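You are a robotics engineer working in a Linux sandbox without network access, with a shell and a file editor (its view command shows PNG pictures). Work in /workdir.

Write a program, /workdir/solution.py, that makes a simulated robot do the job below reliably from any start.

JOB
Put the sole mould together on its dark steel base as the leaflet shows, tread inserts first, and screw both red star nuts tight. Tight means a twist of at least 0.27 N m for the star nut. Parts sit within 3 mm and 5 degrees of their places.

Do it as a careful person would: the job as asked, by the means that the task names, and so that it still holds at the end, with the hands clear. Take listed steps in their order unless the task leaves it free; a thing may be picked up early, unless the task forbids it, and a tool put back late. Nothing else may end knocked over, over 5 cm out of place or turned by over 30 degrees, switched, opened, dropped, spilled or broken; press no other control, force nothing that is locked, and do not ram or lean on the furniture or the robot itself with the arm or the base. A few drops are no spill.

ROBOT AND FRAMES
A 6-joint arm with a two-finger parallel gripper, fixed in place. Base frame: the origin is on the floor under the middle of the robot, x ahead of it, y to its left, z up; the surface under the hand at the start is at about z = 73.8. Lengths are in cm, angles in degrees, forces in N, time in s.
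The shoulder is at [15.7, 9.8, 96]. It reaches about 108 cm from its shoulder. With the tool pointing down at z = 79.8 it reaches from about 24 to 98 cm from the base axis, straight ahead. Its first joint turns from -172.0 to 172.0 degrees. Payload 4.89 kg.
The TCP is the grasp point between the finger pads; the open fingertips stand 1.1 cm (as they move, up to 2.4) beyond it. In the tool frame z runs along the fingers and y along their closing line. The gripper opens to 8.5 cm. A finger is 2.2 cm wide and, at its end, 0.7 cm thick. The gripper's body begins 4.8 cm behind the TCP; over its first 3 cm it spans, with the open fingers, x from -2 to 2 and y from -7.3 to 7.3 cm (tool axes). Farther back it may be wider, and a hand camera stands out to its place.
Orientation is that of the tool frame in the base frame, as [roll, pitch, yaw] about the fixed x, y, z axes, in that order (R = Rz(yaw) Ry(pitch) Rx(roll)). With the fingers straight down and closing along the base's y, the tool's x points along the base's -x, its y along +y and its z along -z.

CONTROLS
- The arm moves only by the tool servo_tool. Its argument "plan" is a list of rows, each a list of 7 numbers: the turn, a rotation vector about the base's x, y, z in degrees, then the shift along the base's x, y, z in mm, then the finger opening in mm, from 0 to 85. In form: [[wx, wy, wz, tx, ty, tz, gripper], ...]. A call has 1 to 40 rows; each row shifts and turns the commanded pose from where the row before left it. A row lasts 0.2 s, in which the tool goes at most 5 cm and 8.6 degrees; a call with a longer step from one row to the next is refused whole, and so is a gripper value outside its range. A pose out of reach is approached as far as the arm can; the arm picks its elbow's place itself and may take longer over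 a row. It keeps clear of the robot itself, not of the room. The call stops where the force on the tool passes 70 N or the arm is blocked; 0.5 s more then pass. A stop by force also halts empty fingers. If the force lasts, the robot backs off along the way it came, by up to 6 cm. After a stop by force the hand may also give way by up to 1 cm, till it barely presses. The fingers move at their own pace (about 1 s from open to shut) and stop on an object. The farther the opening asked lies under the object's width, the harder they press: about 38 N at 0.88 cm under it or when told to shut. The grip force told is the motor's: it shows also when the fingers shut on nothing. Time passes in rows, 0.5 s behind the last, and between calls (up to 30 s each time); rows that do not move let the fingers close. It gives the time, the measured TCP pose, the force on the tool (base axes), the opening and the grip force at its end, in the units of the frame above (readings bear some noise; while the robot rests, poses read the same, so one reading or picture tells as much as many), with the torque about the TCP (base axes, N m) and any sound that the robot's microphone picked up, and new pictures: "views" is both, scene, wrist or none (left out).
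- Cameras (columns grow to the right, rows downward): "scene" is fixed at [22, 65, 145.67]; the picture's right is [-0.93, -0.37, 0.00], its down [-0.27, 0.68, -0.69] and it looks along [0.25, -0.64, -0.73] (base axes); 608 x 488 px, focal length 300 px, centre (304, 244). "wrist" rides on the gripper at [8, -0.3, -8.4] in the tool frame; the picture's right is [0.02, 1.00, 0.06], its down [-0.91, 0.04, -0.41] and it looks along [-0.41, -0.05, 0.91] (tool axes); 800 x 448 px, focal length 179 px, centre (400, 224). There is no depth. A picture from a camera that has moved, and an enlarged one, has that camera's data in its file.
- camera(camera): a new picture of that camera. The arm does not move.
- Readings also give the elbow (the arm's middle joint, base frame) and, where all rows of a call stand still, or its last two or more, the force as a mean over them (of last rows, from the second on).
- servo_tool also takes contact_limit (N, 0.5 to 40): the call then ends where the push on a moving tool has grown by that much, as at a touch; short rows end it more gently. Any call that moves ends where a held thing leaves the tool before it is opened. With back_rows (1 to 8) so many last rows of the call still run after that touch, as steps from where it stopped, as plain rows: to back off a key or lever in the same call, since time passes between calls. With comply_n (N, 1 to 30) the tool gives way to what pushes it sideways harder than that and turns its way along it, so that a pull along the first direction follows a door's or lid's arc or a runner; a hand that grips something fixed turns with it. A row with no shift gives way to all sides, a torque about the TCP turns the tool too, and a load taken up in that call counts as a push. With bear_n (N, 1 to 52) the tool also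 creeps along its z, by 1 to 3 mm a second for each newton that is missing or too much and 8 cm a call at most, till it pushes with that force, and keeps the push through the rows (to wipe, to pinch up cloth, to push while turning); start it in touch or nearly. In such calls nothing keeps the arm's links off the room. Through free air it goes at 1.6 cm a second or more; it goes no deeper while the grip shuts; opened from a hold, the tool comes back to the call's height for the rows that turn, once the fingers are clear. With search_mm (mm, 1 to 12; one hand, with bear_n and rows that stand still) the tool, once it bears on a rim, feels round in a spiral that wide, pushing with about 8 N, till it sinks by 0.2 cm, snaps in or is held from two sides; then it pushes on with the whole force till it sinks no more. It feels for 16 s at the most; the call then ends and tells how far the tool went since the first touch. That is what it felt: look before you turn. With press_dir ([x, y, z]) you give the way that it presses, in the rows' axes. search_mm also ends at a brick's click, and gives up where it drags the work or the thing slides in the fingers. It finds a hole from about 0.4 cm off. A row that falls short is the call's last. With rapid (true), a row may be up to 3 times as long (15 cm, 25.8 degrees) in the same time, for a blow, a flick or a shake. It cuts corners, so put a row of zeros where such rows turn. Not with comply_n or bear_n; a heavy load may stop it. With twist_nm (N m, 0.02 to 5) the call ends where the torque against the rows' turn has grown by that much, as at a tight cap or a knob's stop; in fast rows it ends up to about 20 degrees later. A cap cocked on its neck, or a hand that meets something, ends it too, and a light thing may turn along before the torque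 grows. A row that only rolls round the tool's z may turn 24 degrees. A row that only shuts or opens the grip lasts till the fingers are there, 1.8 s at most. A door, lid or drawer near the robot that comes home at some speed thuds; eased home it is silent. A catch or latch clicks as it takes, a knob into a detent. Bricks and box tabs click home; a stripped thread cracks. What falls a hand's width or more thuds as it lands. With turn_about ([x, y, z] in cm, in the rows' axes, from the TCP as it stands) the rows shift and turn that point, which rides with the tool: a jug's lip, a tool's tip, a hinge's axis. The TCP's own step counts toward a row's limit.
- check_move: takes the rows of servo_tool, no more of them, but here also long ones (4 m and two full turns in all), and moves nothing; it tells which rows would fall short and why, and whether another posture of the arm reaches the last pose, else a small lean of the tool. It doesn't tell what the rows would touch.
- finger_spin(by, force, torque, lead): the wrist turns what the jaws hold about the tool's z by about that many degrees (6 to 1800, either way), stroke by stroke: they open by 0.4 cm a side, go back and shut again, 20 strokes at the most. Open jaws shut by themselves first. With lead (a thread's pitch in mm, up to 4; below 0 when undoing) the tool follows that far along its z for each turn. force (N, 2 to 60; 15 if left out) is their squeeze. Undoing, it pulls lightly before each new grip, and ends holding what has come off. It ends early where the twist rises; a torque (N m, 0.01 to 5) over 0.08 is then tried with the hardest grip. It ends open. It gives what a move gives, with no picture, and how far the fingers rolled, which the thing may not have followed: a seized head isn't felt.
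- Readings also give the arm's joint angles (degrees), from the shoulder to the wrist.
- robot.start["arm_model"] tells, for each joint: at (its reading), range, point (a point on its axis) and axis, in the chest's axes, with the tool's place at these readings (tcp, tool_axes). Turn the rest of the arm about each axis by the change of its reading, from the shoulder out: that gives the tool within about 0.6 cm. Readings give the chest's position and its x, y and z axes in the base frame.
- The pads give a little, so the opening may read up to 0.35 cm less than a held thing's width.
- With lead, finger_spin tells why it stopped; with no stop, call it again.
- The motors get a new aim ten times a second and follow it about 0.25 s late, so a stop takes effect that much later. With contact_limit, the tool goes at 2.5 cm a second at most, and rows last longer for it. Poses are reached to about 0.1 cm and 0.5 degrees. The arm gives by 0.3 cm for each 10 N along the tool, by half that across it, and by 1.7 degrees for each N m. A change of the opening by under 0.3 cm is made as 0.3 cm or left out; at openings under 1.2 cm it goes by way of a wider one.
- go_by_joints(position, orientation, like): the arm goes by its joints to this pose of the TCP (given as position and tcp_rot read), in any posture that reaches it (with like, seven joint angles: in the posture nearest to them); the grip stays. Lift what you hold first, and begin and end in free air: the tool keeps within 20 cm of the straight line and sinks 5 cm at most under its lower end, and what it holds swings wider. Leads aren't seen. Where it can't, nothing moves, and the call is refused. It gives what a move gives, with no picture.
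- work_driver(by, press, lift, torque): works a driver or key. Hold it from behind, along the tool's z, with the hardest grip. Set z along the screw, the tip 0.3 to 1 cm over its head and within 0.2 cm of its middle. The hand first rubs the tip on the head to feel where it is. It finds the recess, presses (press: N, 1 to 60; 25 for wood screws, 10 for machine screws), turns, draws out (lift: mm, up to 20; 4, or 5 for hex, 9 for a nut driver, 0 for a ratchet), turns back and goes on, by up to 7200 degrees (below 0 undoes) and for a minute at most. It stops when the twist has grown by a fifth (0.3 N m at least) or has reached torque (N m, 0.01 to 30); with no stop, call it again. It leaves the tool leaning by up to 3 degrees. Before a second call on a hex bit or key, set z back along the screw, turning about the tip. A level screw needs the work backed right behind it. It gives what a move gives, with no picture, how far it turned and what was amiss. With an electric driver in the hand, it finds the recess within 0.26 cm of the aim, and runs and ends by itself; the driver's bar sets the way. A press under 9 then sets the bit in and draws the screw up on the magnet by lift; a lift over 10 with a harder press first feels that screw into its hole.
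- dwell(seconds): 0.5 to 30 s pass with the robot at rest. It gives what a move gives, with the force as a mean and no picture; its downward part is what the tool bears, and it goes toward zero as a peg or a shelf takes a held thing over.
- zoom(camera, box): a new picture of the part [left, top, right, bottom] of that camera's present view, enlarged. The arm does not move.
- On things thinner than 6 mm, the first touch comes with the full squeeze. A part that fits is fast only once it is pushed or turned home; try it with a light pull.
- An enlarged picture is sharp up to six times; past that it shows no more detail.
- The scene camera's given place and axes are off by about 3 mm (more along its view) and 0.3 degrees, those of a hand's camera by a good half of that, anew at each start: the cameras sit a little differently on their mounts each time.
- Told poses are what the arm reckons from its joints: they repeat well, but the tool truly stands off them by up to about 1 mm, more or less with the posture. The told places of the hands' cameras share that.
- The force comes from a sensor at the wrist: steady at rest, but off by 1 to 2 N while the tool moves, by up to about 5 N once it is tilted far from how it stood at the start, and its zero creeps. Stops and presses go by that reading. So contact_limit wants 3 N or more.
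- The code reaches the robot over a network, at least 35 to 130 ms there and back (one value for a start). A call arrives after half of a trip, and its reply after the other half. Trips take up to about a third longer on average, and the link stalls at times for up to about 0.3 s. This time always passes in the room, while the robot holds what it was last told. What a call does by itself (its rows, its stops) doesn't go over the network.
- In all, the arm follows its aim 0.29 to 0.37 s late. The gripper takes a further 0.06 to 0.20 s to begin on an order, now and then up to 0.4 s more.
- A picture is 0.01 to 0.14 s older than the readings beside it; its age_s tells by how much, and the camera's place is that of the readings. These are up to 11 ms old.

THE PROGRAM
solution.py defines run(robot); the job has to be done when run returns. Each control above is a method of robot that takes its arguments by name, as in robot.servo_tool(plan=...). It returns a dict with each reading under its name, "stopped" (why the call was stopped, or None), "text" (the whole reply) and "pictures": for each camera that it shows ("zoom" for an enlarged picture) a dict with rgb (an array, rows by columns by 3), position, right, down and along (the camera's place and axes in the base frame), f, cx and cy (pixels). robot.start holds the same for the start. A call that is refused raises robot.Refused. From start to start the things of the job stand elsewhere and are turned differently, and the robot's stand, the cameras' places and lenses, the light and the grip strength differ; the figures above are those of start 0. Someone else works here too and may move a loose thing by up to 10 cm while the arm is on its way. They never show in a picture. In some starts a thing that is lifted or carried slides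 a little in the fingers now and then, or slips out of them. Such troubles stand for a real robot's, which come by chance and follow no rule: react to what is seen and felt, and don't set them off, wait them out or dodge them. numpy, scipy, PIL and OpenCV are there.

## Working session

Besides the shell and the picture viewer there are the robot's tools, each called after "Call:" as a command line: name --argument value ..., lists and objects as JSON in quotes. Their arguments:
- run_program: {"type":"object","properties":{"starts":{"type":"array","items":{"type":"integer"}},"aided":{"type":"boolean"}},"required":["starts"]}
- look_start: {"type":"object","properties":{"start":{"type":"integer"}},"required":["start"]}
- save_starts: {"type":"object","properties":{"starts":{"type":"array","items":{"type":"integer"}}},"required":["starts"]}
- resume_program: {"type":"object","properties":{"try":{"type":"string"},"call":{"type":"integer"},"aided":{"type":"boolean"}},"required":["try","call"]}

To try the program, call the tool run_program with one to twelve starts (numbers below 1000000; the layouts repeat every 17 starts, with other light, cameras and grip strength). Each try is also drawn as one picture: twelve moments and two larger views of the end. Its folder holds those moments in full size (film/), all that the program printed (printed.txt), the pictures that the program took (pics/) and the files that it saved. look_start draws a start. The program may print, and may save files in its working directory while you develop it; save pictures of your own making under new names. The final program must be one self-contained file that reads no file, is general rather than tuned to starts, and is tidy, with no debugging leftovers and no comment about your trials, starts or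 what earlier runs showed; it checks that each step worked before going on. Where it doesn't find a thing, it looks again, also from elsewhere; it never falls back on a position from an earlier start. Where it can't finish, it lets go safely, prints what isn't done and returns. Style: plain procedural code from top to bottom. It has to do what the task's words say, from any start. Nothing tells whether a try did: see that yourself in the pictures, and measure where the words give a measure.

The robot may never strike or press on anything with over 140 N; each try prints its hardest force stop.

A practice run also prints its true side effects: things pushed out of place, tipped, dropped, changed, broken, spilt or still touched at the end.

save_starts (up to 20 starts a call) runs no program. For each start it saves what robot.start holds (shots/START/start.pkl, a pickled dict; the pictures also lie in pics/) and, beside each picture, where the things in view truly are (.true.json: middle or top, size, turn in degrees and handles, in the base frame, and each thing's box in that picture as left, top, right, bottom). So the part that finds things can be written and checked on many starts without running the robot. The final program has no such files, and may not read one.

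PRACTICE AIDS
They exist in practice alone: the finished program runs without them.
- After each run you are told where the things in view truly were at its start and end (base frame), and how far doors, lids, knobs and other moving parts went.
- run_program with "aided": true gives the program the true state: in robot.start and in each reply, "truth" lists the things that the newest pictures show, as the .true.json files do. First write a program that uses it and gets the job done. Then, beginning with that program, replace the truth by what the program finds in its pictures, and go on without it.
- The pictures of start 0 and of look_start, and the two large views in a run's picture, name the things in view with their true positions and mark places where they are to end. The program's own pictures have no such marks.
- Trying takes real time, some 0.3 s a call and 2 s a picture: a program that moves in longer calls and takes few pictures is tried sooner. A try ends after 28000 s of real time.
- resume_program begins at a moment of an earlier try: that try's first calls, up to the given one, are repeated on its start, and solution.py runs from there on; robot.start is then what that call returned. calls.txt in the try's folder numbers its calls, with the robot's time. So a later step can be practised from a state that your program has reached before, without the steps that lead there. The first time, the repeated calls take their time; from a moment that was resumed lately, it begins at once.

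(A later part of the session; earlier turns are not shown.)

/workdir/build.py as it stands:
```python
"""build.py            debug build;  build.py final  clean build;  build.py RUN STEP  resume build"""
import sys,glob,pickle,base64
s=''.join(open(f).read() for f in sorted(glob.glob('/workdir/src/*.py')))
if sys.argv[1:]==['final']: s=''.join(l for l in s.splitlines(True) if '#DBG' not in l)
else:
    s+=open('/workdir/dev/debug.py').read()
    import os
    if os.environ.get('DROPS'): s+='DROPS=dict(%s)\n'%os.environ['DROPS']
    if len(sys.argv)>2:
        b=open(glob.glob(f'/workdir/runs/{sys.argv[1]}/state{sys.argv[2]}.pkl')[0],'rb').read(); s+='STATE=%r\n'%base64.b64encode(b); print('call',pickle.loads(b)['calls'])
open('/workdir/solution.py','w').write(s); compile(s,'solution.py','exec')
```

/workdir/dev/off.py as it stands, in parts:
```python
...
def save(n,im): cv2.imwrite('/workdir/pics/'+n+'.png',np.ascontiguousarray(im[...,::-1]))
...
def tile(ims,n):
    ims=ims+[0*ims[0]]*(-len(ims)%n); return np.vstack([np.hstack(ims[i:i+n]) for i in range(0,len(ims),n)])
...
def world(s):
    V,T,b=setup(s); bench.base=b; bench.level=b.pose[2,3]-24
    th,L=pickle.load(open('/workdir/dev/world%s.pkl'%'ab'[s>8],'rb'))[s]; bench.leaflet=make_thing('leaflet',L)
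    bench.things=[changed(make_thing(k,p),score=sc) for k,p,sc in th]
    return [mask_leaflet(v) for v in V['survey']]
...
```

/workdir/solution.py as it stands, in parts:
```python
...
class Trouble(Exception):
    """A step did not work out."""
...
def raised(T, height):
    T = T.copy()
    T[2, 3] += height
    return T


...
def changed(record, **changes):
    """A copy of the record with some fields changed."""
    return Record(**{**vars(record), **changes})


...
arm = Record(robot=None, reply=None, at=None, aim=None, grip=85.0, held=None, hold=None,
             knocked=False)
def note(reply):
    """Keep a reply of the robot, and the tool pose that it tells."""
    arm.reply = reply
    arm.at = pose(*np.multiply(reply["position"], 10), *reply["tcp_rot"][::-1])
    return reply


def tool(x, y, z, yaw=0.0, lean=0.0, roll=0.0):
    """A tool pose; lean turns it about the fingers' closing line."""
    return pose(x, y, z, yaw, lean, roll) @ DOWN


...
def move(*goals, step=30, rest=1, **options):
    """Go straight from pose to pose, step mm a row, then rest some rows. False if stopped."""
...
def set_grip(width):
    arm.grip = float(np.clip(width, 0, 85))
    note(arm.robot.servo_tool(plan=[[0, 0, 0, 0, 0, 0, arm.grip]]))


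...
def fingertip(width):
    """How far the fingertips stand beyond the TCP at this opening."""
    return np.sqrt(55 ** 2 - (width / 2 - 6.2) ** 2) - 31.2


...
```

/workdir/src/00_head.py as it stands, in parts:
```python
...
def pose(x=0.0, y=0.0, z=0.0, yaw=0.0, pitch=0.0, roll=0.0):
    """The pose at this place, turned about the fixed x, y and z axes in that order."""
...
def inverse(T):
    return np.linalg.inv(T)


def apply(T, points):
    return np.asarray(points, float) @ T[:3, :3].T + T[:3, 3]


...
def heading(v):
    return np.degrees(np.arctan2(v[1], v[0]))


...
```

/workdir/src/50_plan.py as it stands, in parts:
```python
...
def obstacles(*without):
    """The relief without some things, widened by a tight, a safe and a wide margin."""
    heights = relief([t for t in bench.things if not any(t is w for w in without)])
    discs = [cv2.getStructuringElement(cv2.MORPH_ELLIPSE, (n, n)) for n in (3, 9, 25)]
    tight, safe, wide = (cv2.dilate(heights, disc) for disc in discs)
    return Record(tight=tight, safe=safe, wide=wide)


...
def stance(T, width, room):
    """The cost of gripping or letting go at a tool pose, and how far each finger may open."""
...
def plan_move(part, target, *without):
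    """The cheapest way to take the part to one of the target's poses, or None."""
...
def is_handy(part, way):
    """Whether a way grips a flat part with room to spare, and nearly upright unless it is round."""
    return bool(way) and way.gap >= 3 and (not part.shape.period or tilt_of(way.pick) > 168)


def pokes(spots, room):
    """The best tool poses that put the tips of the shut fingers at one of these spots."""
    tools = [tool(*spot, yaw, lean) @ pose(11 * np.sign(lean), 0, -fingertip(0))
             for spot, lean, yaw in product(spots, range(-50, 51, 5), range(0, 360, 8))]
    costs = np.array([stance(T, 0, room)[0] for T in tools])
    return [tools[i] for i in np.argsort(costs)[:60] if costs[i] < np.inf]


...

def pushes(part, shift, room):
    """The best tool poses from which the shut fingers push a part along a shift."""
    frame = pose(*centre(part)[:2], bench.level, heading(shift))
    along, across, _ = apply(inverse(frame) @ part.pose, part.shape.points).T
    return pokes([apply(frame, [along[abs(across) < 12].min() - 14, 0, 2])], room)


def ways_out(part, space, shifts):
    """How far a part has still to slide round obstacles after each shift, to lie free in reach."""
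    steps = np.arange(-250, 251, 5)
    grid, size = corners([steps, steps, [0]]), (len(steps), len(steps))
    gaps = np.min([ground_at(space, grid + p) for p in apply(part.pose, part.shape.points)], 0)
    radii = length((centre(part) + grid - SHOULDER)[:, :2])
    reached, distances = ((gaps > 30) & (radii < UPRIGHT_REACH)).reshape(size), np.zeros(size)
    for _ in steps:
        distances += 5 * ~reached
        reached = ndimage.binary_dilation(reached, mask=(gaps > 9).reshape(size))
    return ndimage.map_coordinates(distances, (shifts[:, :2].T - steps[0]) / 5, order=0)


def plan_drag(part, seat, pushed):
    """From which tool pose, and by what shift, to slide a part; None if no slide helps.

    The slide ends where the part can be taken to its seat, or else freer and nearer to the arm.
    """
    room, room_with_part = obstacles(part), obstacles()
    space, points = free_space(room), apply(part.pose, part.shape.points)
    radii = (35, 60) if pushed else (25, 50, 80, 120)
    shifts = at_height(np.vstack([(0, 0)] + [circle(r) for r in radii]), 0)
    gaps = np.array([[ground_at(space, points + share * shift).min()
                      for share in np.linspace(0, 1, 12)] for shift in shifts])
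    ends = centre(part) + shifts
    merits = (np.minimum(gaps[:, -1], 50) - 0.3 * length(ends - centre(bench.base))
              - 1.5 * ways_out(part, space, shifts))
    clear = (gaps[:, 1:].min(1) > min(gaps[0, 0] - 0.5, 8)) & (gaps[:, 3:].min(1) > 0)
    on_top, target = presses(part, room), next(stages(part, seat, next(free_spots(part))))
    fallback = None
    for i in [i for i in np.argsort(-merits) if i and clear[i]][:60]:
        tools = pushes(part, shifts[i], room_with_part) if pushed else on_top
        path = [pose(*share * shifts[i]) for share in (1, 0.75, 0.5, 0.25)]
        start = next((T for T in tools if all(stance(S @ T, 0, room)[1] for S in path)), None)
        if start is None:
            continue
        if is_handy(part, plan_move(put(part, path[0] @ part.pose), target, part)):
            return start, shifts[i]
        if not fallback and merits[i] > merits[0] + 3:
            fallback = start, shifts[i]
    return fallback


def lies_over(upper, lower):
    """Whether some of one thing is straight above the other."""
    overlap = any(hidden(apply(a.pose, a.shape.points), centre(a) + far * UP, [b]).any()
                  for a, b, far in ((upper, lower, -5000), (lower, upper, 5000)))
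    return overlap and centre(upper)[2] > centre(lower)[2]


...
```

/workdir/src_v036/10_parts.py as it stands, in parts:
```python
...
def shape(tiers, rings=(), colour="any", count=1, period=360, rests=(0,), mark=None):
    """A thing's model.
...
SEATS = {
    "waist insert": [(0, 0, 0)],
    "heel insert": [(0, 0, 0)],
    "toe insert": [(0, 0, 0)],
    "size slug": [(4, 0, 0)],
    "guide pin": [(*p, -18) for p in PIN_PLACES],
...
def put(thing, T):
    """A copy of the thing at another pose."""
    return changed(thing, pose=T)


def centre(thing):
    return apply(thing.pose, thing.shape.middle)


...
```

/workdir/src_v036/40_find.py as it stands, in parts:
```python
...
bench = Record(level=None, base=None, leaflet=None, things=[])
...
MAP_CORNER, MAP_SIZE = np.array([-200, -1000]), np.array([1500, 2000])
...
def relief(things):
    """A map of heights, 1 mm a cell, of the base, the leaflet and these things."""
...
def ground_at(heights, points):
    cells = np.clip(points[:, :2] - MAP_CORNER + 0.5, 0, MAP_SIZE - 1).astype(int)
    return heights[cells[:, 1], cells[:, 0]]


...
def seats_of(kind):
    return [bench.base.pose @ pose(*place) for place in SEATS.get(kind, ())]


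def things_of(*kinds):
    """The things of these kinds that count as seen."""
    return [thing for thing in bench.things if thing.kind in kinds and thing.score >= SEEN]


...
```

Call:
run_program --starts '[85,103,104,105,108,110]' --aided true

```text
start 85: the program ran to its end; ended at 637 s after 339 calls; force stops 0; side effects: none; picture: runs/037_start85/film.png
truly, at the start (base frame, cm): toe tread insert middle [72.8, 40.5, 74.2], turned -149.0 degrees; waist tread insert middle [55.5, 34.2, 74.2], turned -34.0 degrees; heel tread insert middle [93.9, 25.7, 74.2], turned 10.0 degrees; copper size slug middle [55.4, -8.9, 74.4], turned 26.0 degrees; green dotted mould wall middle [67.2, 22.8, 74.5], turned -115.0 degrees; orange dotted mould wall middle [71.4, -46.2, 74.5], turned 67.0 degrees; mould top plate middle [53.5, -35.8, 75.0], turned 167.0 degrees; guide pin middle [82.7, 34.2, 76.7], turned 174.0 degrees; guide pin middle [82.2, 29.2, 76.7], turned 174.0 degrees; vent pin middle [88.0, 30.6, 74.8], turned -90.0 degrees; sprue bush middle [92.6, 39.8, 75.4], turned -55.0 degrees; clamp collar middle [49.0, 0.8, 74.2], turned 75.0 degrees; guide pin middle [81.2, -30.0, 76.7], turned 174.0 degrees; guide pin middle [80.7, -34.9, 76.7], turned 174.0 degrees; clamp collar middle [90.0, 35.9, 74.2], turned -80.0 degrees; star nut middle [74.4, 10.5, 74.8], turned 82.0 degrees
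truly, at the end (base frame, cm): toe tread insert middle [63.7, -9.5, 76.6], turned -96.0 degrees; waist tread insert middle [64.2, -4.0, 76.6], turned -96.0 degrees; heel tread insert middle [64.8, 1.8, 76.6], turned -95.0 degrees; copper size slug middle [64.2, -4.1, 76.8], turned 8.0 degrees; green dotted mould wall middle [61.5, -3.4, 76.9], turned -95.0 degrees; orange dotted mould wall middle [67.2, -4.0, 76.9], turned -96.0 degrees; mould top plate middle [53.5, -35.8, 75.0], turned 167.0 degrees; guide pin middle [60.6, 3.7, 76.9], turned 151.0 degrees; guide pin middle [69.4, 2.9, 76.9], turned 162.0 degrees; vent pin middle [88.0, 30.6, 74.8], turned -90.0 degrees; sprue bush middle [92.6, 39.8, 75.4], turned -55.0 degrees; clamp collar middle [49.0, 0.8, 74.2], turned 75.0 degrees; guide pin middle [68.0, -11.1, 76.9], turned -171.0 degrees; guide pin middle [59.2, -10.2, 76.9], turned -171.0 degrees; vent pin middle [72.8, -50.8, 74.8], turned 131.0 degrees; clamp collar middle [90.0, 35.9, 74.2], turned -80.0 degrees
waist insert: the fingers did not close on it; trying again
guide pin: the arm was stopped on its way: stopped in row 8: the held thing left the tool; the commanded pose 
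Stopped: end of push test. Not done: top plate, vent pin, sprue bush, collar, star nut, tightening the nuts.
END calls 339 real 546 cpu 81 MB 268

start 103: the program ran to its end; ended at 517 s after 291 calls; force stops 0; side effects: none; picture: runs/037_start103/film.png
truly, at the start (base frame, cm): toe tread insert middle [63.2, 42.6, 74.3], turned -3.0 degrees; waist tread insert middle [34.8, 1.1, 74.3], turned -81.0 degrees; heel tread insert middle [34.9, -6.0, 74.3], turned -172.0 degrees; copper size slug middle [41.7, 34.7, 74.5], turned -145.0 degrees; green dotted mould wall middle [62.6, -40.3, 74.5], turned -97.0 degrees; orange dotted mould wall middle [64.6, 19.7, 74.5], turned -89.0 degrees; mould top plate middle [39.5, -32.0, 75.0], turned -4.0 degrees; guide pin middle [70.4, 29.8, 76.7], turned -177.0 degrees; guide pin middle [70.6, 24.8, 76.7], turned -177.0 degrees; vent pin middle [58.2, 22.7, 74.8], turned 54.0 degrees; sprue bush middle [55.4, 17.7, 75.4], turned 127.0 degrees; clamp collar middle [70.2, -10.8, 74.3], turned 156.0 degrees; guide pin middle [78.1, -33.9, 76.7], turned -177.0 degrees; guide pin middle [78.4, -38.9, 76.7], turned -177.0 degrees; vent pin middle [74.7, -33.2, 74.8], turned 119.0 degrees; clamp collar middle [79.1, 31.9, 74.3], turned -63.0 degrees
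truly, at the end (base frame, cm): toe tread insert middle [57.9, -16.1, 76.7], turned -87.0 degrees; waist tread insert middle [57.6, -10.7, 76.7], turned -87.0 degrees; heel tread insert middle [57.3, -4.9, 76.7], turned -87.0 degrees; copper size slug middle [57.6, -10.7, 76.9], turned 165.0 degrees; green dotted mould wall middle [54.8, -10.4, 76.9], turned -87.0 degrees; orange dotted mould wall middle [60.5, -10.2, 76.9], turned -88.0 degrees; mould top plate middle [39.5, -32.0, 75.0], turned -4.0 degrees; guide pin middle [52.9, -3.5, 76.9], turned 137.0 degrees; guide pin middle [61.8, -3.1, 76.9], turned 172.0 degrees; vent pin middle [58.2, 22.7, 74.8], turned 54.0 degrees; sprue bush middle [55.4, 17.7, 75.4], turned 127.0 degrees; clamp collar middle [70.2, -10.8, 74.3], turned 156.0 degrees; guide pin middle [62.3, -17.1, 76.9], turned 168.0 degrees; guide pin middle [53.5, -17.5, 76.9], turned -178.0 degrees; vent pin middle [74.7, -33.2, 74.8], turned 119.0 degrees; clamp collar middle [79.1, 31.9, 74.3], turned -63.0 degrees
Stopped: end of push test. Not done: top plate, vent pin, sprue bush, collar, star nut, tightening the nuts.
END calls 291 real 454 cpu 61 MB 267

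start 104: the program ran to its end; ended at 539 s after 300 calls; force stops 0; side effects: none; picture: runs/037_start104/film.png
truly, at the start (base frame, cm): toe tread insert middle [35.7, 2.2, 74.9], turned 77.0 degrees; waist tread insert middle [34.9, -12.6, 74.9], turned 132.0 degrees; heel tread insert middle [77.2, 27.9, 74.9], turned 148.0 degrees; copper size slug middle [69.4, -34.7, 75.1], turned 62.0 degrees; green dotted mould wall middle [72.9, -62.2, 75.1], turned 166.0 degrees; orange dotted mould wall middle [68.7, -12.8, 75.1], turned -98.0 degrees; mould top plate middle [42.2, -50.3, 75.6], turned 180.0 degrees; guide pin middle [69.6, 23.4, 77.3], turned 179.0 degrees; guide pin middle [69.5, 18.4, 77.3], turned 179.0 degrees; vent pin middle [77.5, 8.3, 75.4], turned 110.0 degrees; sprue bush middle [58.0, 31.2, 76.0], turned 26.0 degrees; clamp collar middle [59.1, -31.9, 74.9], turned -82.0 degrees; guide pin middle [73.5, -40.6, 77.3], turned 179.0 degrees; guide pin middle [73.5, -45.6, 77.3], turned 179.0 degrees; vent pin middle [66.6, -32.1, 75.4], turned 23.0 degrees; clamp collar middle [63.5, 27.9, 74.9], turned 24.0 degrees
truly, at the end (base frame, cm): toe tread insert middle [54.4, -21.6, 77.3], turned -91.0 degrees; waist tread insert middle [54.4, -16.2, 77.3], turned -91.0 degrees; heel tread insert middle [54.4, -10.4, 77.3], turned -91.0 degrees; copper size slug middle [54.4, -16.2, 77.5], turned 70.0 degrees; green dotted mould wall middle [51.7, -15.7, 77.5], turned -91.0 degrees; orange dotted mould wall middle [57.3, -15.9, 77.5], turned -91.0 degrees; mould top plate middle [42.2, -50.3, 75.6], turned 180.0 degrees; guide pin middle [50.1, -8.7, 77.5], turned 134.0 degrees; guide pin middle [59.0, -8.9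, 77.5], turned 149.0 degrees; vent pin middle [77.5, 8.3, 75.4], turned 110.0 degrees; sprue bush middle [58.0, 31.2, 76.0], turned 26.0 degrees; clamp collar middle [59.1, -31.9, 74.9], turned -82.0 degrees; guide pin middle [58.8, -22.9, 77.5], turned -166.0 degrees; guide pin middle [50.0, -22.7, 77.5], turned 179.0 degrees; vent pin middle [66.6, -32.1, 75.4], turned 23.0 degrees; clamp collar middle [63.5, 27.9, 74.9], turned 24.0 degrees
Stopped: end of push test. Not done: top plate, vent pin, sprue bush, collar, star nut, tightening the nuts.
END calls 300 real 492 cpu 83 MB 272

start 105: the program ran to its end; ended at 527 s after 284 calls; force stops 0; side effects: none; picture: runs/037_start105/film.png
truly, at the start (base frame, cm): toe tread insert middle [72.4, 42.3, 75.3], turned -23.0 degrees; waist tread insert middle [88.9, 28.6, 75.3], turned 77.0 degrees; heel tread insert middle [46.1, 38.9, 75.3], turned 36.0 degrees; copper size slug middle [68.6, -15.6, 75.5], turned -53.0 degrees; green dotted mould wall middle [61.7, -35.1, 75.5], turned 111.0 degrees; orange dotted mould wall middle [57.7, 24.0, 75.5], turned -76.0 degrees; mould top plate middle [38.1, -34.7, 76.0], turned -114.0 degrees; guide pin middle [71.6, 32.5, 77.7], turned 179.0 degrees; guide pin middle [71.5, 27.5, 77.7], turned 179.0 degrees; vent pin middle [66.7, 35.4, 75.8], turned -73.0 degrees; sprue bush middle [66.5, -3.6, 76.4], turned 55.0 degrees; clamp collar middle [49.7, 29.7, 75.3], turned 109.0 degrees; guide pin middle [75.6, -31.5, 77.7], turned 179.0 degrees; guide pin middle [75.5, -36.5, 77.7], turned 179.0 degrees; vent pin middle [65.7, -46.0, 75.5], turned -159.0 degrees; clamp collar middle [47.2, 4.2, 75.3], turned -15.0 degrees
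truly, at the end (base frame, cm): toe tread insert middle [56.4, -12.5, 77.7], turned -91.0 degrees; waist tread insert middle [56.5, -7.1, 77.7], turned -91.0 degrees; heel tread insert middle [56.5, -1.4, 77.7], turned -90.0 degrees; copper size slug middle [56.5, -7.1, 77.9], turned -37.0 degrees; green dotted mould wall middle [53.5, -6.7, 77.9], turned -91.0 degrees; orange dotted mould wall middle [59.4, -6.7, 77.9], turned -91.0 degrees; mould top plate middle [38.1, -34.7, 76.0], turned -114.0 degrees; guide pin middle [52.1, 0.3, 78.0], turned 149.0 degrees; guide pin middle [61.0, 0.2, 77.9], turned 148.0 degrees; vent pin middle [66.7, 35.4, 75.8], turned -73.0 degrees; sprue bush middle [66.5, -3.6, 76.4], turned 55.0 degrees; clamp collar middle [49.7, 29.7, 75.3], turned 109.0 degrees; guide pin middle [60.8, -13.8, 77.9], turned -156.0 degrees; guide pin middle [51.9, -13.7, 77.9], turned 179.0 degrees; vent pin middle [65.7, -46.0, 75.5], turned -159.0 degrees; clamp collar middle [47.2, 4.2, 75.3], turned -15.0 degrees
Stopped: end of push test. Not done: top plate, vent pin, sprue bush, collar, star nut, tightening the nuts.
END calls 284 real 519 cpu 101 MB 272

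start 108: the program ran to its end; ended at 554 s after 281 calls; force stops 0; side effects: none; picture: runs/037_start108/film.png
truly, at the start (base frame, cm): toe tread insert middle [94.2, -20.9, 75.4], turned -119.0 degrees; waist tread insert middle [84.4, 40.2, 75.4], turned 163.0 degrees; heel tread insert middle [56.8, 39.6, 75.4], turned 174.0 degrees; copper size slug middle [75.1, 27.0, 75.6], turned -155.0 degrees; green dotted mould wall middle [76.5, -30.1, 75.7], turned 80.0 degrees; orange dotted mould wall middle [67.0, 44.3, 75.7], turned -61.0 degrees; mould top plate middle [44.9, -24.7, 76.2], turned 66.0 degrees; guide pin middle [75.7, 47.4, 77.9], turned -177.0 degrees; guide pin middle [76.0, 42.4, 77.9], turned -177.0 degrees; vent pin middle [56.3, 45.3, 76.0], turned 137.0 degrees; sprue bush middle [57.6, 25.5, 76.6], turned 168.0 degrees; clamp collar middle [78.3, 53.6, 75.4], turned 66.0 degrees; guide pin middle [83.8, -16.3, 77.9], turned -177.0 degrees; guide pin middle [84.1, -21.2, 77.9], turned -177.0 degrees; vent pin middle [70.0, -26.7, 76.0], turned -12.0 degrees; clamp collar middle [55.8, 60.4, 75.4], turned -166.0 degrees
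truly, at the end (base frame, cm): toe tread insert middle [63.5, 1.5, 77.8], turned -87.0 degrees; waist tread insert middle [63.2, 6.9, 77.8], turned -87.0 degrees; heel tread insert middle [62.9, 12.7, 77.8], turned -87.0 degrees; copper size slug middle [63.1, 6.9, 78.0], turned 156.0 degrees; green dotted mould wall middle [60.4, 7.2, 78.1], turned -87.0 degrees; orange dotted mould wall middle [66.0, 7.4, 78.1], turned -87.0 degrees; mould top plate middle [44.9, -24.7, 76.2], turned 66.0 degrees; guide pin middle [58.5, 14.1, 78.1], turned -167.0 degrees; guide pin middle [67.2, 14.5, 78.1], turned 169.0 degrees; vent pin middle [56.3, 45.3, 76.0], turned 137.0 degrees; sprue bush middle [57.6, 25.5, 76.6], turned 168.0 degrees; clamp collar middle [78.3, 53.6, 75.4], turned 66.0 degrees; guide pin middle [67.9, 0.5, 78.1], turned -163.0 degrees; guide pin middle [59.1, 0.1, 78.1], turned -163.0 degrees; vent pin middle [70.0, -26.7, 76.0], turned -12.0 degrees; clamp collar middle [55.8, 60.4, 75.4], turned -166.0 degrees
Stopped: end of push test. Not done: top plate, vent pin, sprue bush, collar, star nut, tightening the nuts.
END calls 281 real 562 cpu 120 MB 272

start 110: the program ran to its end; ended at 584 s after 325 calls; force stops 0; side effects: none; picture: runs/037_start110/film.png
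truly, at the start (base frame, cm): toe tread insert middle [46.7, -4.9, 74.3], turned -5.0 degrees; waist tread insert middle [63.8, 55.0, 74.3], turned -9.0 degrees; heel tread insert middle [39.4, 22.6, 74.3], turned -9.0 degrees; green dotted mould wall middle [55.0, -14.6, 74.5], turned 18.0 degrees; orange dotted mould wall middle [63.7, 38.4, 74.5], turned -84.0 degrees; mould top plate middle [50.2, -38.2, 75.0], turned -94.0 degrees; guide pin middle [68.5, 45.3, 76.7], turned -177.0 degrees; guide pin middle [68.7, 40.3, 76.7], turned -177.0 degrees; vent pin middle [74.2, 32.8, 74.8], turned 8.0 degrees; sprue bush middle [46.3, 49.4, 75.4], turned 2.0 degrees; clamp collar middle [46.6, 44.5, 74.3], turned 64.0 degrees; guide pin middle [76.7, -23.4, 76.7], turned -177.0 degrees; vent pin middle [80.2, -24.9, 74.8], turned -81.0 degrees; clamp collar middle [45.9, 8.7, 74.3], turned -22.0 degrees; star nut middle [34.4, 9.3, 74.9], turned -14.0 degrees; star nut middle [67.0, 24.8, 74.9], turned -18.0 degrees
truly, at the end (base frame, cm): toe tread insert middle [56.1, -0.6, 76.7], turned -87.0 degrees; waist tread insert middle [55.8, 4.8, 76.7], turned -87.0 degrees; heel tread insert middle [55.5, 10.6, 76.7], turned -87.0 degrees; copper size slug middle [55.8, 4.8, 76.9], turned -177.0 degrees; green dotted mould wall middle [53.1, 5.1, 76.9], turned -87.0 degrees; orange dotted mould wall middle [58.7, 5.4, 76.9], turned -87.0 degrees; mould top plate middle [50.2, -38.2, 75.0], turned -94.0 degrees; guide pin middle [51.1, 12.0, 76.9], turned 153.0 degrees; guide pin middle [59.9, 12.4, 76.9], turned 168.0 degrees; vent pin middle [74.2, 32.8, 74.8], turned 8.0 degrees; sprue bush middle [46.3, 49.4, 75.4], turned 2.0 degrees; clamp collar middle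 [46.6, 44.5, 74.3], turned 64.0 degrees; guide pin middle [60.6, -1.6, 76.9], turned -163.0 degrees; guide pin middle [51.8, -2.0, 76.9], turned -163.0 degrees; vent pin middle [80.2, -24.9, 74.8], turned -81.0 degrees; clamp collar middle [45.9, 8.7, 74.3], turned -22.0 degrees
waist insert: the fingers did not close on it; trying again
Stopped: end of push test. Not done: top plate, vent pin, sprue bush, collar, star nut, tightening the nuts.
END calls 325 real 502 cpu 72 MB 267
```

```bash
cd /workdir && for d in runs/037*; do echo $d; grep -h -A9 "^drag" $d/log.txt | awk '/^drag/||/dragged/|| / t [0-9]/' | cut -c1-170; grep -c "slow leg" $d/log.txt; grep -B4 "did not close" $d/log.txt | cut -c1-170; done; cat /tmp/a.txt | sed 's/(slow [0-9]*); //g'
```

```text
runs/037_start103
drag pushed heel insert t 112.0 calls 57 [346.69 -61.41 743.1 ] [300.76 -51.   765.73 -40.    15.     0.  ] [ 59.09 -10.42   0.  ]
  dragged [ 58.92 -11.58  -0.24] [-1.0, 0.3, -0.7] None
heel insert t 143.7 calls 73 at [391.98 -70.   742.73] tilt 0 cost 5.0 pick [388.57 -69.36 761.21  -9.19  -0.    -0.  ] gaps 6 6 put [573.74 -55.41 785.31  92.55   0.01  
drag pushed orange wall t 391.3 calls 223 [654.87 199.5  745.04] [683.08  82.11 764.56 -24.    -5.    -0.  ] [-10.42  59.09   0.  ]
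  dragged [-10.53  58.18  -0.33] [1.0, -0.1, -0.4] None
orange wall t 428.0 calls 241 at [647.7  203.9  745.18] tilt 0 cost 8.3 pick [651.13 216.09 766.02 -94.74  -0.     0.  ] gaps 3 3 put [614.82 -86.62 790.07 -87.45  -0.   
1
runs/037_start104
drag pushed toe insert t 161.6 calls 83 [355.7   18.61 748.75] [319.84  46.26 771.24 -24.    10.     0.  ] [ 45.96 -38.57   0.  ]
  dragged [ 46.78 -38.76  -0.38] [0.5, 0.3, -0.1] None
toe insert t 193.3 calls 100 at [436.46   3.59 748.7 ] tilt 0 cost 8.6 pick [437.09   3.61 766.09  78.5  -10.     0.  ] gaps 6 6 put [ 543.45 -213.25  790.23  -91.    -10
drag pushed green wall t 438.4 calls 253 [ 731.72 -614.43  751.09] [ 822.74 -600.41  771.73  -16.    -15.     -0.  ] [-59.09 -10.42   0.  ]
  dragged [-59.04 -10.79  -0.13] [0.8, 0.1, -0.6] None
green wall t 490.2 calls 270 at [ 720.76 -627.48  751.72] tilt 0 cost 6.2 pick [ 725.03 -624.86  772.83  -23.35   -0.     -0.  ] gaps 6 6 put [ 502.94 -153.47  796.34   8
1
runs/037_start105
drag pushed waist insert t 52.2 calls 35 [890.76 287.09 752.55] [924.7  270.37 775.59 -64.   -35.     0.  ] [-51.96  30.     0.  ]
  dragged [-44.57  26.23  -0.46] [0.2, -0.1, -0.1] stopped in row 22: the force on the tool changed by as much as was asked; the commanded pose now lies on the row's line
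waist insert t 131.1 calls 53 at [849.64 307.83 752.44] tilt 0 cost 11.3 pick [833.15 311.01 768.22 163.66  -0.     0.  ] gaps 6 1.6 put [580.23 -71.63 792.36  -0.88  -0.
4
runs/037_start108
drag pushed toe insert t 173.0 calls 84 [ 944.39 -206.29  754.07] [ 966.31 -180.05  777.19   48.    -30.     -0.  ] [-38.57 -45.96   0.  ]
  dragged [-38.5  -47.1   -0.25] [1.3, 1.0, 1.2] None
toe insert t 233.7 calls 102 at [ 913.91 -243.75  754.01] tilt 0 cost 8.3 pick [ 917.85 -238.04  769.91   50.41    0.      0.  ] gaps 6 3 put [634.88  24.9  793.89  92.58
2
runs/037_start110
drag  orange wall t 433.4 calls 246 [645.25 388.45 744.99] [645.25 388.45 775.45  24.    -0.     0.  ] [-75.18 -27.36   0.  ]
  dragged [-72.05 -26.81   0.62] [4.0, 1.8, 22.8] None
orange wall t 481.1 calls 263 at [571.82 361.22 744.92] tilt 0 cost 7.3 pick [572.76 373.85 765.76  96.76  -0.     0.  ] gaps 6 3 put [596.94  69.05 789.7   92.71   0.   
3
waist insert t 53.3 calls 35 at [639.4  549.27 742.16] tilt 0 cost 7.3 pick [640.41 566.03 757.94  81.11  -0.     0.  ] gaps 6 3 put [573.92  48.89 782.15   2.71  -0.    
  close look 0.95 [-0.2  -0.77  0.47] [0. 0. 0.]
  at pick [ 0.25  0.57 -0.19] [-0.08  0.11  0.19] [0.5, 0.3, 0.5]
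  gripped 48.3 of 58.3 0.1 [-0.8, -0.5, 1.8]
waist insert: the fingers did not close on it; trying again
runs/037_start85
drag pushed heel insert t 143.8 calls 79 [941.22 257.01 741.73] [976.09 240.68 763.55 128.    45.    -0.  ] [-30.31  17.5    0.  ]
  dragged [-30.46  17.52  -0.59] [-2.7, -0.5, -1.4] None
heel insert t 231.4 calls 100 at [914.78 272.91 741.52] tilt 0 cost 14.6 pick [918.21 273.42 760.     9.97  -0.     0.  ] gaps 6 6 put [647.38  10.73 784.26 -95.68  -0.  
7
waist insert t 52.8 calls 35 at [555.83 339.42 742.17] tilt 0 cost 7.6 pick [542.7  322.46 759.44  56.54  10.     0.  ] gaps 6 6 put [619.92 -38.84 782.97  -5.68  10.    
  close look 0.97 [-0.22  0.37 -0.32] [ 0.    0.   -0.05]
  at pick [ 0.11 -0.16  0.45] [0.19 0.11 0.17] [0.6, 0.1, -0.2]
  gripped 48.5 of 58.3 1.3 [1.3, -0.7, 3.5]
waist insert: the fingers did not close on it; trying again
0 162 drag heel insert [-16.  19.]@-64/-25; !slow 7 hand 10 knuckle 60 [976. 242. 824. 128.  45.  -0.]; push heel insert [-30.  18.]@128/45; drag heel insert [61. 51.]@144/30; push heel insert [52. 30.]@-56/-20; drag heel insert [14. 79.]@24/-20; heel insert:0 lean -20 gap 6; sprue bush:0 lean -20 gap 6
1 45 heel insert:0 lean 10 gap 6; !slow 9 hand 19 knuckle 154 [ 782. -339.  796.  -13.   -0.    0.]; drag orange wall [-19.  16.]@8/0; push orange wall [-10.  59.]@-24/-5; (slow 7)
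2 31 drag toe insert [  41. -113.]@-24/5; push toe insert [ 46. -39.]@-24/10; drag green wall [-75. -27.]@-48/0; push green wall [-59. -10.]@-16/-20; !slow 9 hand 21 knuckle 158 [775.  82. 776.   0.  -0.   0.]; (slow 13)
3 81 drag waist insert [-75.  27.]@-88/-20; push waist insert [-52.  30.]@-64/-35; vent pin:1 lean -0 gap 6; vent pin:0 lean 37 gap 6; (slow 46)
```

```bash
cd /workdir && pkill -f t53.py; grep -A8 "did not close" runs/037_start85/log.txt runs/037_start110/log.txt | grep " t [0-9]" | cut -c1-140; python - <<'E'
def between(f,a,b,new):
    s=open(f).read(); i=s.index(a); j=s.index(b,i) if b else len(s); open(f,'w').write(s[:i]+new+s[j:])
between('src/50_plan.py','    fallback = None\n','def lies_over','''    best, best_worth = None, 0
    for i in [i for i in np.argsort(-merits) if i and clear[i]][:60]:
        tools = pushes(part, shifts[i], room_with_part) if pushed else on_top
        path = [pose(*share * shifts[i]) for share in (1, 0.75, 0.5, 0.25)]
        start = next((T for T in tools if all(stance(S @ T, 0, room)[1] for S in path)), None)
        if start is None:
            continue
        at_end, short_of_end = (put(part, S @ part.pose) for S in path[:2])
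        handy = is_handy(part, plan_move(at_end, target, part))
        if handy and is_handy(part, plan_move(short_of_end, target, part)):
            return start, shifts[i]
        worth = 2 if handy else merits[i] > merits[0] + 3
        if worth > best_worth:
            best, best_worth = (start, shifts[i]), worth
    return best


''')
E
cd dev; (timeout 570 python t53.py x 0 0 1 2 3 5 6 8 10 14 > /tmp/a.txt 2>&1 & SKID=1 timeout 570 python t53.py x 0 0 5 6 8 10 14 > /tmp/b.txt 2>&1 ; wait); cat /tmp/a.txt /tmp/b.txt | sed 's/(slow [0-9]*);* *//g'
```

```text
runs/037_start85/log.txt-waist insert t 108.3 calls 55 at [502.25 390.4  741.58] tilt 0 cost 7.5 pick [488.26 374.14 758.86  53.57  10.    -
runs/037_start110/log.txt-waist insert t 114.1 calls 54 at [725.28 555.23 741.7 ] tilt 0 cost 7.8 pick [726.66 571.96 758.49  79.82  -0.    
0 34 drag heel insert [-16.  19.]@-64/-25; !slow 8 hand 30 knuckle 74 [925. 277. 820.  11.  -0.   0.]; sprue bush:0 lean -20 gap 6
1 16 heel insert:0 lean 10 gap 6; !slow 9 hand 19 knuckle 154 [ 782. -339.  796.  -13.   -0.    0.]; drag orange wall [-19.  16.]@8/0; 
2 17 drag toe insert [  41. -113.]@-24/5; drag green wall [-75. -27.]@-48/0; !slow 9 hand 21 knuckle 158 [775.  82. 776.   0.  -0.   0.]; 
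3 39 drag waist insert [-75.  27.]@-88/-20; waist insert:0 lean 10 gap 6; vent pin:1 lean -0 gap 6; vent pin:0 lean 37 gap 6; 
5 32 drag toe insert [ 0. 80.]@0/-0; collar:0 lean -30 gap 6; 
6 26 drag toe insert [ -4. -25.]@-24/-0; vent pin:1 lean 53 gap 6; vent pin:0 lean 45 gap 6; 
8 19 drag orange wall [-75. -27.]@24/-0; 
10 37 drag waist insert [-118.   21.]@24/-15; !slow 5 hand 19 knuckle 197 [863.  40. 765.   0. -10.   0.]; vent pin:0 lean -10 gap 3; star nut:1 lean -20 gap 6
14 18 drag waist insert [ 0. 25.]@-48/-20; 
0 of 0
0 81 drag heel insert [-16.  19.]@-64/-25; !slow 7 hand 10 knuckle 60 [976. 242. 824. 128.  45.  -0.]; push heel insert [-30.  18.]@128/45; drag heel insert [61. 51.]@144/30; push heel insert [52. 30.]@-56/-20; drag heel insert [14. 79.]@24/-20; heel insert:0 lean -20 gap 6; sprue bush:0 lean -20 gap 6
5 343 drag toe insert [ 0. 80.]@0/-0; drag toe insert [ 0. 80.]@0/-0; drag toe insert [ 0. 80.]@0/-0; drag toe insert [ 0. 80.]@0/-0; drag toe insert [ 0. 80.]@0/-0; drag toe insert [ 0. 80.]@0/-0; drag toe insert [ 0. 80.]@0/-0; drag toe insert [ 0. 80.]@0/-0; drag toe insert [ 0. 80.]@0/-0; drag toe insert [ 0. 80.]@0/-0; drag toe insert [ 0. 80.]@0/-0; drag toe insert [ 0. 80.]@0/-0; drag toe insert [ 0. 80.]@0/-0; drag toe insert [ 0. 80.]@0/-0; drag toe insert [ 0. 80.]@0/-0; drag toe insert [ 0. 80.]@0/-0; FAIL the toe insert could not be put in its seat
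6 30 drag toe insert [ -4. -25.]@-24/-0; push toe insert [-22. -27.]@56/-30; vent pin:1 lean 53 gap 6; vent pin:0 lean 45 gap 6; 
```

```bash
cd /workdir/dev && cat > t54.py <<'E'
from off import *
ims=[]
for s,k in ((5,'toe insert'),(8,'orange wall'),(1,'orange wall'),(0,'heel insert'),(10,'waist insert'),(14,'waist insert')):
    world(s)
    for kk in list(SEATS)[:list(SEATS).index(k)]:
        for t,S in zip(things_of(kk),seats_of(kk)): t.pose,t.placed=S,True
    P=things_of(k)[0]; h=relief(bench.things)-bench.level; h2=obstacles(P).tight-bench.level
    im=np.dstack([np.clip(h*4+60*(h>1),0,255)]*3).astype(np.uint8); im[(h>1)&(h2<1)]=(255,200,0)
    c=(centre(P)[:2]-MAP_CORNER).astype(int); im=cv2.resize(im[c[1]-130:c[1]+130,c[0]-130:c[0]+130][::-1],None,fx=1.6,fy=1.6); cv2.putText(im,f'{s} {k}',(5,20),0,.6,(255,0,0),2); ims.append(im)
save('t54',tile(ims,3))
E
python t54.py
```

```text
(no output)
```

View /workdir/pics/t54.png

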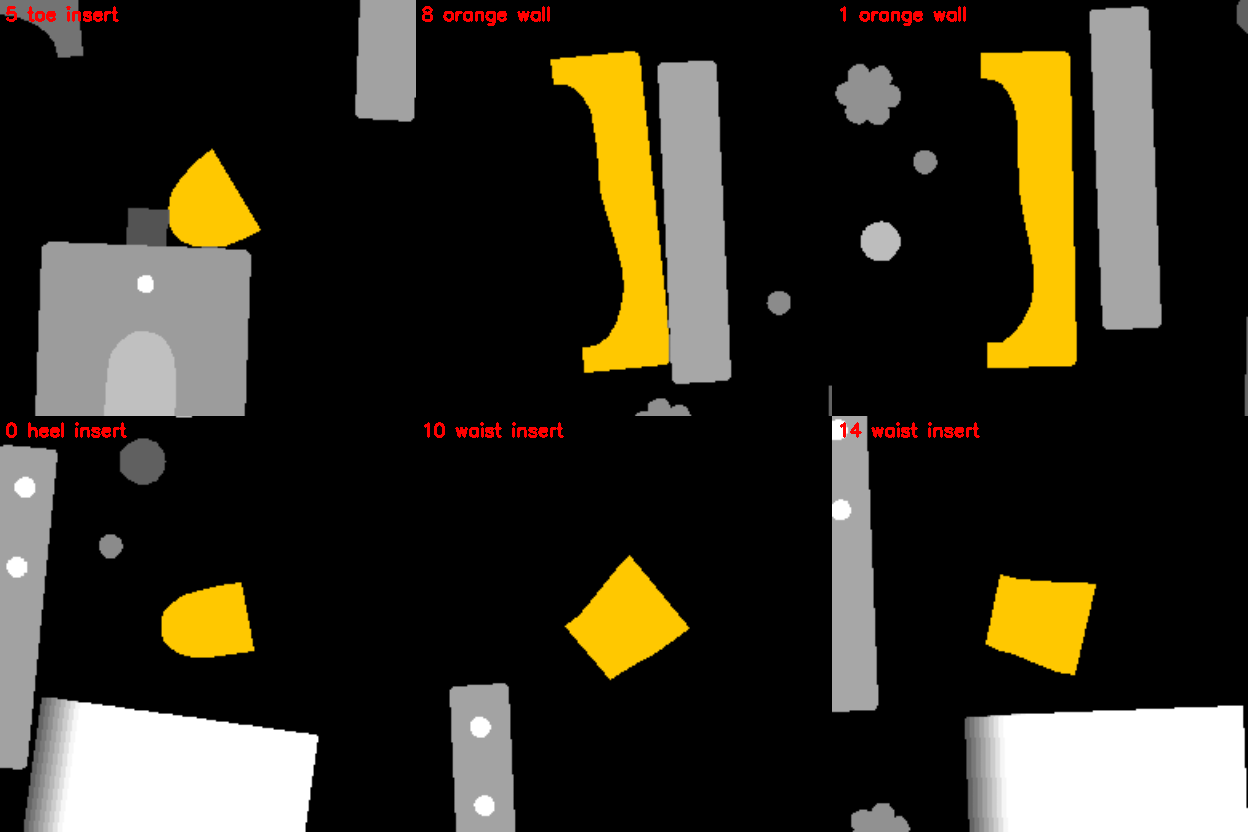

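```bash
cd /workdir && python build.py && cat >> solution.py <<'E'
def run(robot):
    arm.robot=robot; note(robot.start); arm.aim=arm.at.copy()
    def where():
        r=robot.camera(camera='wrist'); t=[t for t in r['truth'] if 'toe' in t['name']][0]
        return np.array(t['centre'])*10, t
    c=np.array([t for t in robot.start['truth'] if 'toe' in t['name']][0]['centre'])*10
    move(tool(*c[:2],c[2]+150),rest=3); set_grip(0); c,t=where(); _print(t); c0=c.copy()
    cfg=[(13,0,0,4,0),(13,-10,0,4,0),(13,-30,0,4,0),(25,0,0,4,0),(40,0,0,4,0),(25,-10,0,4,0),(6,0,0,4,0),(13,0,0,1,0),(13,0,0,12,0),(13,0,80,4,0),(13,25,80,4,0),(13,25,80,4,0),(13,0,0,4,20),(25,0,0,4,20)]
    for i,(F,lean,yaw,step,w) in enumerate(cfg):
        d=np.array([0,12.,0])*(1 if i%2 else -1)
        if w!=arm.grip: set_grip(w)
        T=tool(*c[:2],c[2]+4.6,yaw,lean)@pose(11*np.sign(lean),0,-fingertip(w))
        move(raised(T,25),rest=3); move(raised(arm.aim,-32),step=4,contact_limit=5); a=arm.at.copy()
        n=int(12/step)
        note(robot.servo_tool(plan=[[0]*6+[w]]*3+[[0,0,0,*(d/n).tolist(),w]]*n,bear_n=F,press_dir=[0,0,-1])); arm.aim=arm.at.copy()
        f=arm.reply['contact_force']; m=(arm.at-a)[:3,3]
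        move(raised(arm.aim,70),rest=3); c1,t=where(); _print(F,lean,yaw,step,w,'tool',m,'part',(c1-c)[:2],'f',f); c=c1
E
```

```text
(no output)
```

Call:
run_program --starts '[85,103]' --aided true

```text
start 85: the program ran to its end; ended at 129 s after 74 calls; force stops 0; side effects: none; picture: runs/038_start85/film.png
truly, at the start (base frame, cm): toe tread insert middle [72.8, 40.5, 74.2], turned -149.0 degrees; waist tread insert middle [55.5, 34.2, 74.2], turned -34.0 degrees; heel tread insert middle [93.9, 25.7, 74.2], turned 10.0 degrees; copper size slug middle [55.4, -8.9, 74.4], turned 26.0 degrees; green dotted mould wall middle [67.2, 22.8, 74.5], turned -115.0 degrees; orange dotted mould wall middle [71.4, -46.2, 74.5], turned 67.0 degrees; mould top plate middle [53.5, -35.8, 75.0], turned 167.0 degrees; guide pin middle [82.7, 34.2, 76.7], turned 174.0 degrees; guide pin middle [82.2, 29.2, 76.7], turned 174.0 degrees; vent pin middle [88.0, 30.6, 74.8], turned -90.0 degrees; sprue bush middle [92.6, 39.8, 75.4], turned -55.0 degrees; clamp collar middle [49.0, 0.8, 74.2], turned 75.0 degrees; guide pin middle [81.2, -30.0, 76.7], turned 174.0 degrees; guide pin middle [80.7, -34.9, 76.7], turned 174.0 degrees; clamp collar middle [90.0, 35.9, 74.2], turned -80.0 degrees; star nut middle [74.4, 10.5, 74.8], turned 82.0 degrees
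truly, at the end (base frame, cm): toe tread insert middle [72.8, 40.5, 74.2], turned -149.0 degrees; waist tread insert middle [55.5, 34.2, 74.2], turned -34.0 degrees; green dotted mould wall middle [67.2, 22.8, 74.5], turned -115.0 degrees; orange dotted mould wall middle [71.4, -46.2, 74.5], turned 67.0 degrees; mould top plate middle [53.5, -35.8, 75.0], turned 167.0 degrees; guide pin middle [82.2, 29.2, 76.7], turned 174.0 degrees; clamp collar middle [49.0, 0.8, 74.2], turned 75.0 degrees; star nut middle [74.4, 10.5, 74.8], turned 82.0 degrees
{'name': 'toe tread insert', 'centre': [72.8, 40.5, 74.2], 'size': [4.7, 5.9, 0.9], 'yaw': -149.0, 'tilt': 0, 'foot_top_z': [73.8, 74.7]}
13 0 0 4 0 tool [ 1.3 -8.6 -0.2] part [0. 0.] f [-0.6, 7.5, 12.4]
13 -10 0 4 0 tool [ 0.8  9.9 -0.2] part [0. 0.] f [-2.0, -7.3, 11.4]
13 -30 0 4 0 tool [ -0.6 -10.   -0.2] part [0. 0.] f [-3.8, 5.6, 11.2]
25 0 0 4 0 tool [0.9 7.4 0. ] part [0. 0.] f [-4.1, -14.4, 24.3]
40 0 0 4 0 tool [ 0.8 -2.7  0. ] part [0. 0.] f [-6.5, 21.3, 36.3]
25 -10 0 4 0 tool [ 1.6  7.3 -0.5] part [0. 0.] f [-4.7, -13.6, 22.6]
6 0 0 4 0 tool [  0.6 -10.7  -0.1] part [0. 0.] f [-1.0, 3.3, 5.4]
13 0 0 1 0 tool [1.  9.3 0.4] part [0. 0.] f [-1.6, -8.7, 14.1]
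13 0 0 12 0 tool [ 0.5 -8.5 -0.2] part [0. 0.] f [-0.6, 6.6, 10.7]
13 0 80 4 0 tool [ 1.2 10.4  0. ] part [0. 0.] f [-1.1, -6.9, 11.4]
13 25 80 4 0 tool [ 0.3 -8.  -0.1] part [0. 0.] f [-2.1, 8.3, 12.1]
13 25 80 4 0 tool [ 1.1  8.3 -0.2] part [0. 0.] f [-1.8, -8.4, 13.2]
13 0 0 4 20 tool [ 0.8 -9.2 -0.5] part [0. 0.] f [-2.2, 6.1, 11.3]
25 0 0 4 20 tool [ 1.  11.  -0.5] part [0. 0.] f [-3.7, -7.0, 24.9]

start 103: the program ran to its end; ended at 129 s after 74 calls; force stops 0; side effects: none; picture: runs/038_start103/film.png
truly, at the start (base frame, cm): toe tread insert middle [63.2, 42.6, 74.3], turned -3.0 degrees; waist tread insert middle [34.8, 1.1, 74.3], turned -81.0 degrees; heel tread insert middle [34.9, -6.0, 74.3], turned -172.0 degrees; copper size slug middle [41.7, 34.7, 74.5], turned -145.0 degrees; green dotted mould wall middle [62.6, -40.3, 74.5], turned -97.0 degrees; orange dotted mould wall middle [64.6, 19.7, 74.5], turned -89.0 degrees; mould top plate middle [39.5, -32.0, 75.0], turned -4.0 degrees; guide pin middle [70.4, 29.8, 76.7], turned -177.0 degrees; guide pin middle [70.6, 24.8, 76.7], turned -177.0 degrees; vent pin middle [58.2, 22.7, 74.8], turned 54.0 degrees; sprue bush middle [55.4, 17.7, 75.4], turned 127.0 degrees; clamp collar middle [70.2, -10.8, 74.3], turned 156.0 degrees; guide pin middle [78.1, -33.9, 76.7], turned -177.0 degrees; guide pin middle [78.4, -38.9, 76.7], turned -177.0 degrees; vent pin middle [74.7, -33.2, 74.8], turned 119.0 degrees; clamp collar middle [79.1, 31.9, 74.3], turned -63.0 degrees
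truly, at the end (base frame, cm): toe tread insert middle [65.2, 43.6, 74.3], turned -3.0 degrees; waist tread insert middle [34.8, 1.1, 74.3], turned -81.0 degrees; heel tread insert middle [34.9, -6.0, 74.3], turned -172.0 degrees; copper size slug middle [41.7, 34.7, 74.5], turned -145.0 degrees; green dotted mould wall middle [62.6, -40.3, 74.5], turned -97.0 degrees; orange dotted mould wall middle [64.6, 19.7, 74.5], turned -89.0 degrees; guide pin middle [70.4, 29.8, 76.7], turned -177.0 degrees; guide pin middle [70.6, 24.8, 76.7], turned -177.0 degrees; vent pin middle [58.2, 22.7, 74.8], turned 54.0 degrees; sprue bush middle [55.4, 17.7, 75.4], turned 127.0 degrees; clamp collar middle [70.2, -10.8, 74.3], turned 156.0 degrees; star nut middle [54.6, 26.9, 74.9], turned 57.0 degrees; star nut middle [49.3, 8.8, 74.9], turned 105.0 degrees
{'name': 'toe tread insert', 'centre': [63.2, 42.6, 74.3], 'size': [4.7, 5.9, 0.9], 'yaw': -3.0, 'tilt': 0, 'foot_top_z': [73.8, 74.7]}
13 0 0 4 0 tool [  1.2 -10.5  -0.2] part [  1. -11.] f [-0.4, 3.1, 13.0]
13 -10 0 4 0 tool [ 0.1 11.4 -0.1] part [ 0. 12.] f [-0.5, -3.4, 12.1]
13 -30 0 4 0 tool [  0.5 -10.8   0. ] part [  0. -10.] f [0.0, 2.9, 11.1]
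25 0 0 4 0 tool [ 2.7 10.9 -0.1] part [ 3. 11.] f [0.4, -4.6, 24.8]
40 0 0 4 0 tool [ 3.7 -9.6  0.1] part [  3. -11.] f [1.1, 4.6, 38.1]
25 -10 0 4 0 tool [ 1.8 13.1  0.2] part [ 2. 13.] f [-0.1, -1.9, 25.3]
6 0 0 4 0 tool [  0.3 -10.7  -0.1] part [  0. -11.] f [-0.6, 2.4, 6.8]
13 0 0 1 0 tool [ 1.1 11.8  0.1] part [ 2. 12.] f [1.0, -2.9, 14.4]
13 0 0 12 0 tool [  1.4 -10.1  -0.3] part [  1. -10.] f [1.4, 3.6, 12.9]
13 0 80 4 0 tool [ 1.5 11.2 -0.3] part [ 2. 12.] f [-0.6, -3.0, 13.7]
13 25 80 4 0 tool [ 0.8 -9.8 -0.4] part [  1. -10.] f [1.5, 2.9, 12.2]
13 25 80 4 0 tool [ 1.4 11.1 -0.4] part [ 1. 12.] f [1.8, -2.4, 12.0]
13 0 0 4 20 tool [ 1.  -9.9  0. ] part [  1. -10.] f [-0.9, 3.0, 13.2]
25 0 0 4 20 tool [ 2.7 11.1 -0.2] part [ 3. 11.] f [-0.5, -4.0, 23.8]
```

```bash
cd /workdir && python - <<'E'
def between(f,a,b,new):
    s=open(f).read(); i=s.index(a); j=s.index(b,i) if b else len(s); open(f,'w').write(s[:i]+new+s[j:])
between('src/50_plan.py','def pushes(','def ways_out','''def pushes(part, shift, room):
    """The best tool poses from which the shut fingers push a part along a shift."""
    frame = pose(*centre(part)[:2], bench.level, heading(shift))
    along, across, _ = apply(inverse(frame) @ part.pose, part.shape.points).T
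    sides = [side for side in (0, -15, 15) if across.min() < side < across.max()]
    spots = apply(frame, [(along[abs(across - side) < 12].min() - 14, side, 2) for side in sides])
    spots = spots[ground_at(room.safe, spots) < bench.level + 1]
    return pokes(spots[:1], room) or pokes(spots[1:], room)


''')
E
cd dev; (SKID=1 timeout 570 python t53.py x 0 5 1 10 14 > /tmp/a.txt 2>&1 & SKID=1 timeout 570 python t53.py x 0 8 0 3 > /tmp/b.txt 2>&1 ; wait); cat /tmp/a.txt /tmp/b.txt | sed 's/(slow [0-9]*);* *//g'
```

```text
5 53 drag toe insert [ 0. 80.]@0/-0; push toe insert [59. 10.]@-72/5; collar:0 lean -30 gap 6; 
1 18 heel insert:0 lean 10 gap 6; !slow 9 hand 19 knuckle 154 [ 782. -339.  796.  -13.   -0.    0.]; drag orange wall [-19.  16.]@8/0; push orange wall [-17.  30.]@72/5; 
10 58 drag waist insert [-118.   21.]@24/-15; push waist insert [-56.  21.]@-0/-25; waist insert:0 lean -10 gap 6; !slow 5 hand 19 knuckle 197 [863.  40. 765.   0. -10.   0.]; vent pin:0 lean -10 gap 3; star nut:1 lean -20 gap 6
14 24 drag waist insert [ 0. 25.]@-48/-20; push waist insert [-22.  27.]@104/50; 
0 of 0
8 27 drag orange wall [-75. -27.]@24/-0; push orange wall [-10.  59.]@0/5; 
0 58 drag heel insert [-16.  19.]@-64/-25; push heel insert [-27.  22.]@128/45; !slow 9 hand 29 knuckle 76 [923. 277. 820.  11.  -0.   0.]; !slow 10 hand 29 knuckle 76 [923. 277. 820.  11.  -0.   0.]; sprue bush:0 lean -20 gap 6
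3 61 drag waist insert [-75.  27.]@-88/-20; push waist insert [-52.  30.]@-64/-35; vent pin:1 lean -0 gap 6; vent pin:0 lean 37 gap 6; 
0 of 0
```

```bash
cd /workdir && python build.py && cat >> solution.py <<'E'
_make_thing=make_thing
def make_thing(k,T): return changed(_make_thing(k,T),drags=1)
_assemble=assemble
def assemble(*k):
    if 'top plate' in k: raise Trouble('end of push test')
    _assemble(*k)
E
cd dev; (FAR=1 nohup python t53.py insert,slug 6 0 3 6 10 14 15 12 9 11 13 16 1 2 4 5 7 8 > /tmp/mc.txt 2>&1 &)
```

```text
(no output)
```

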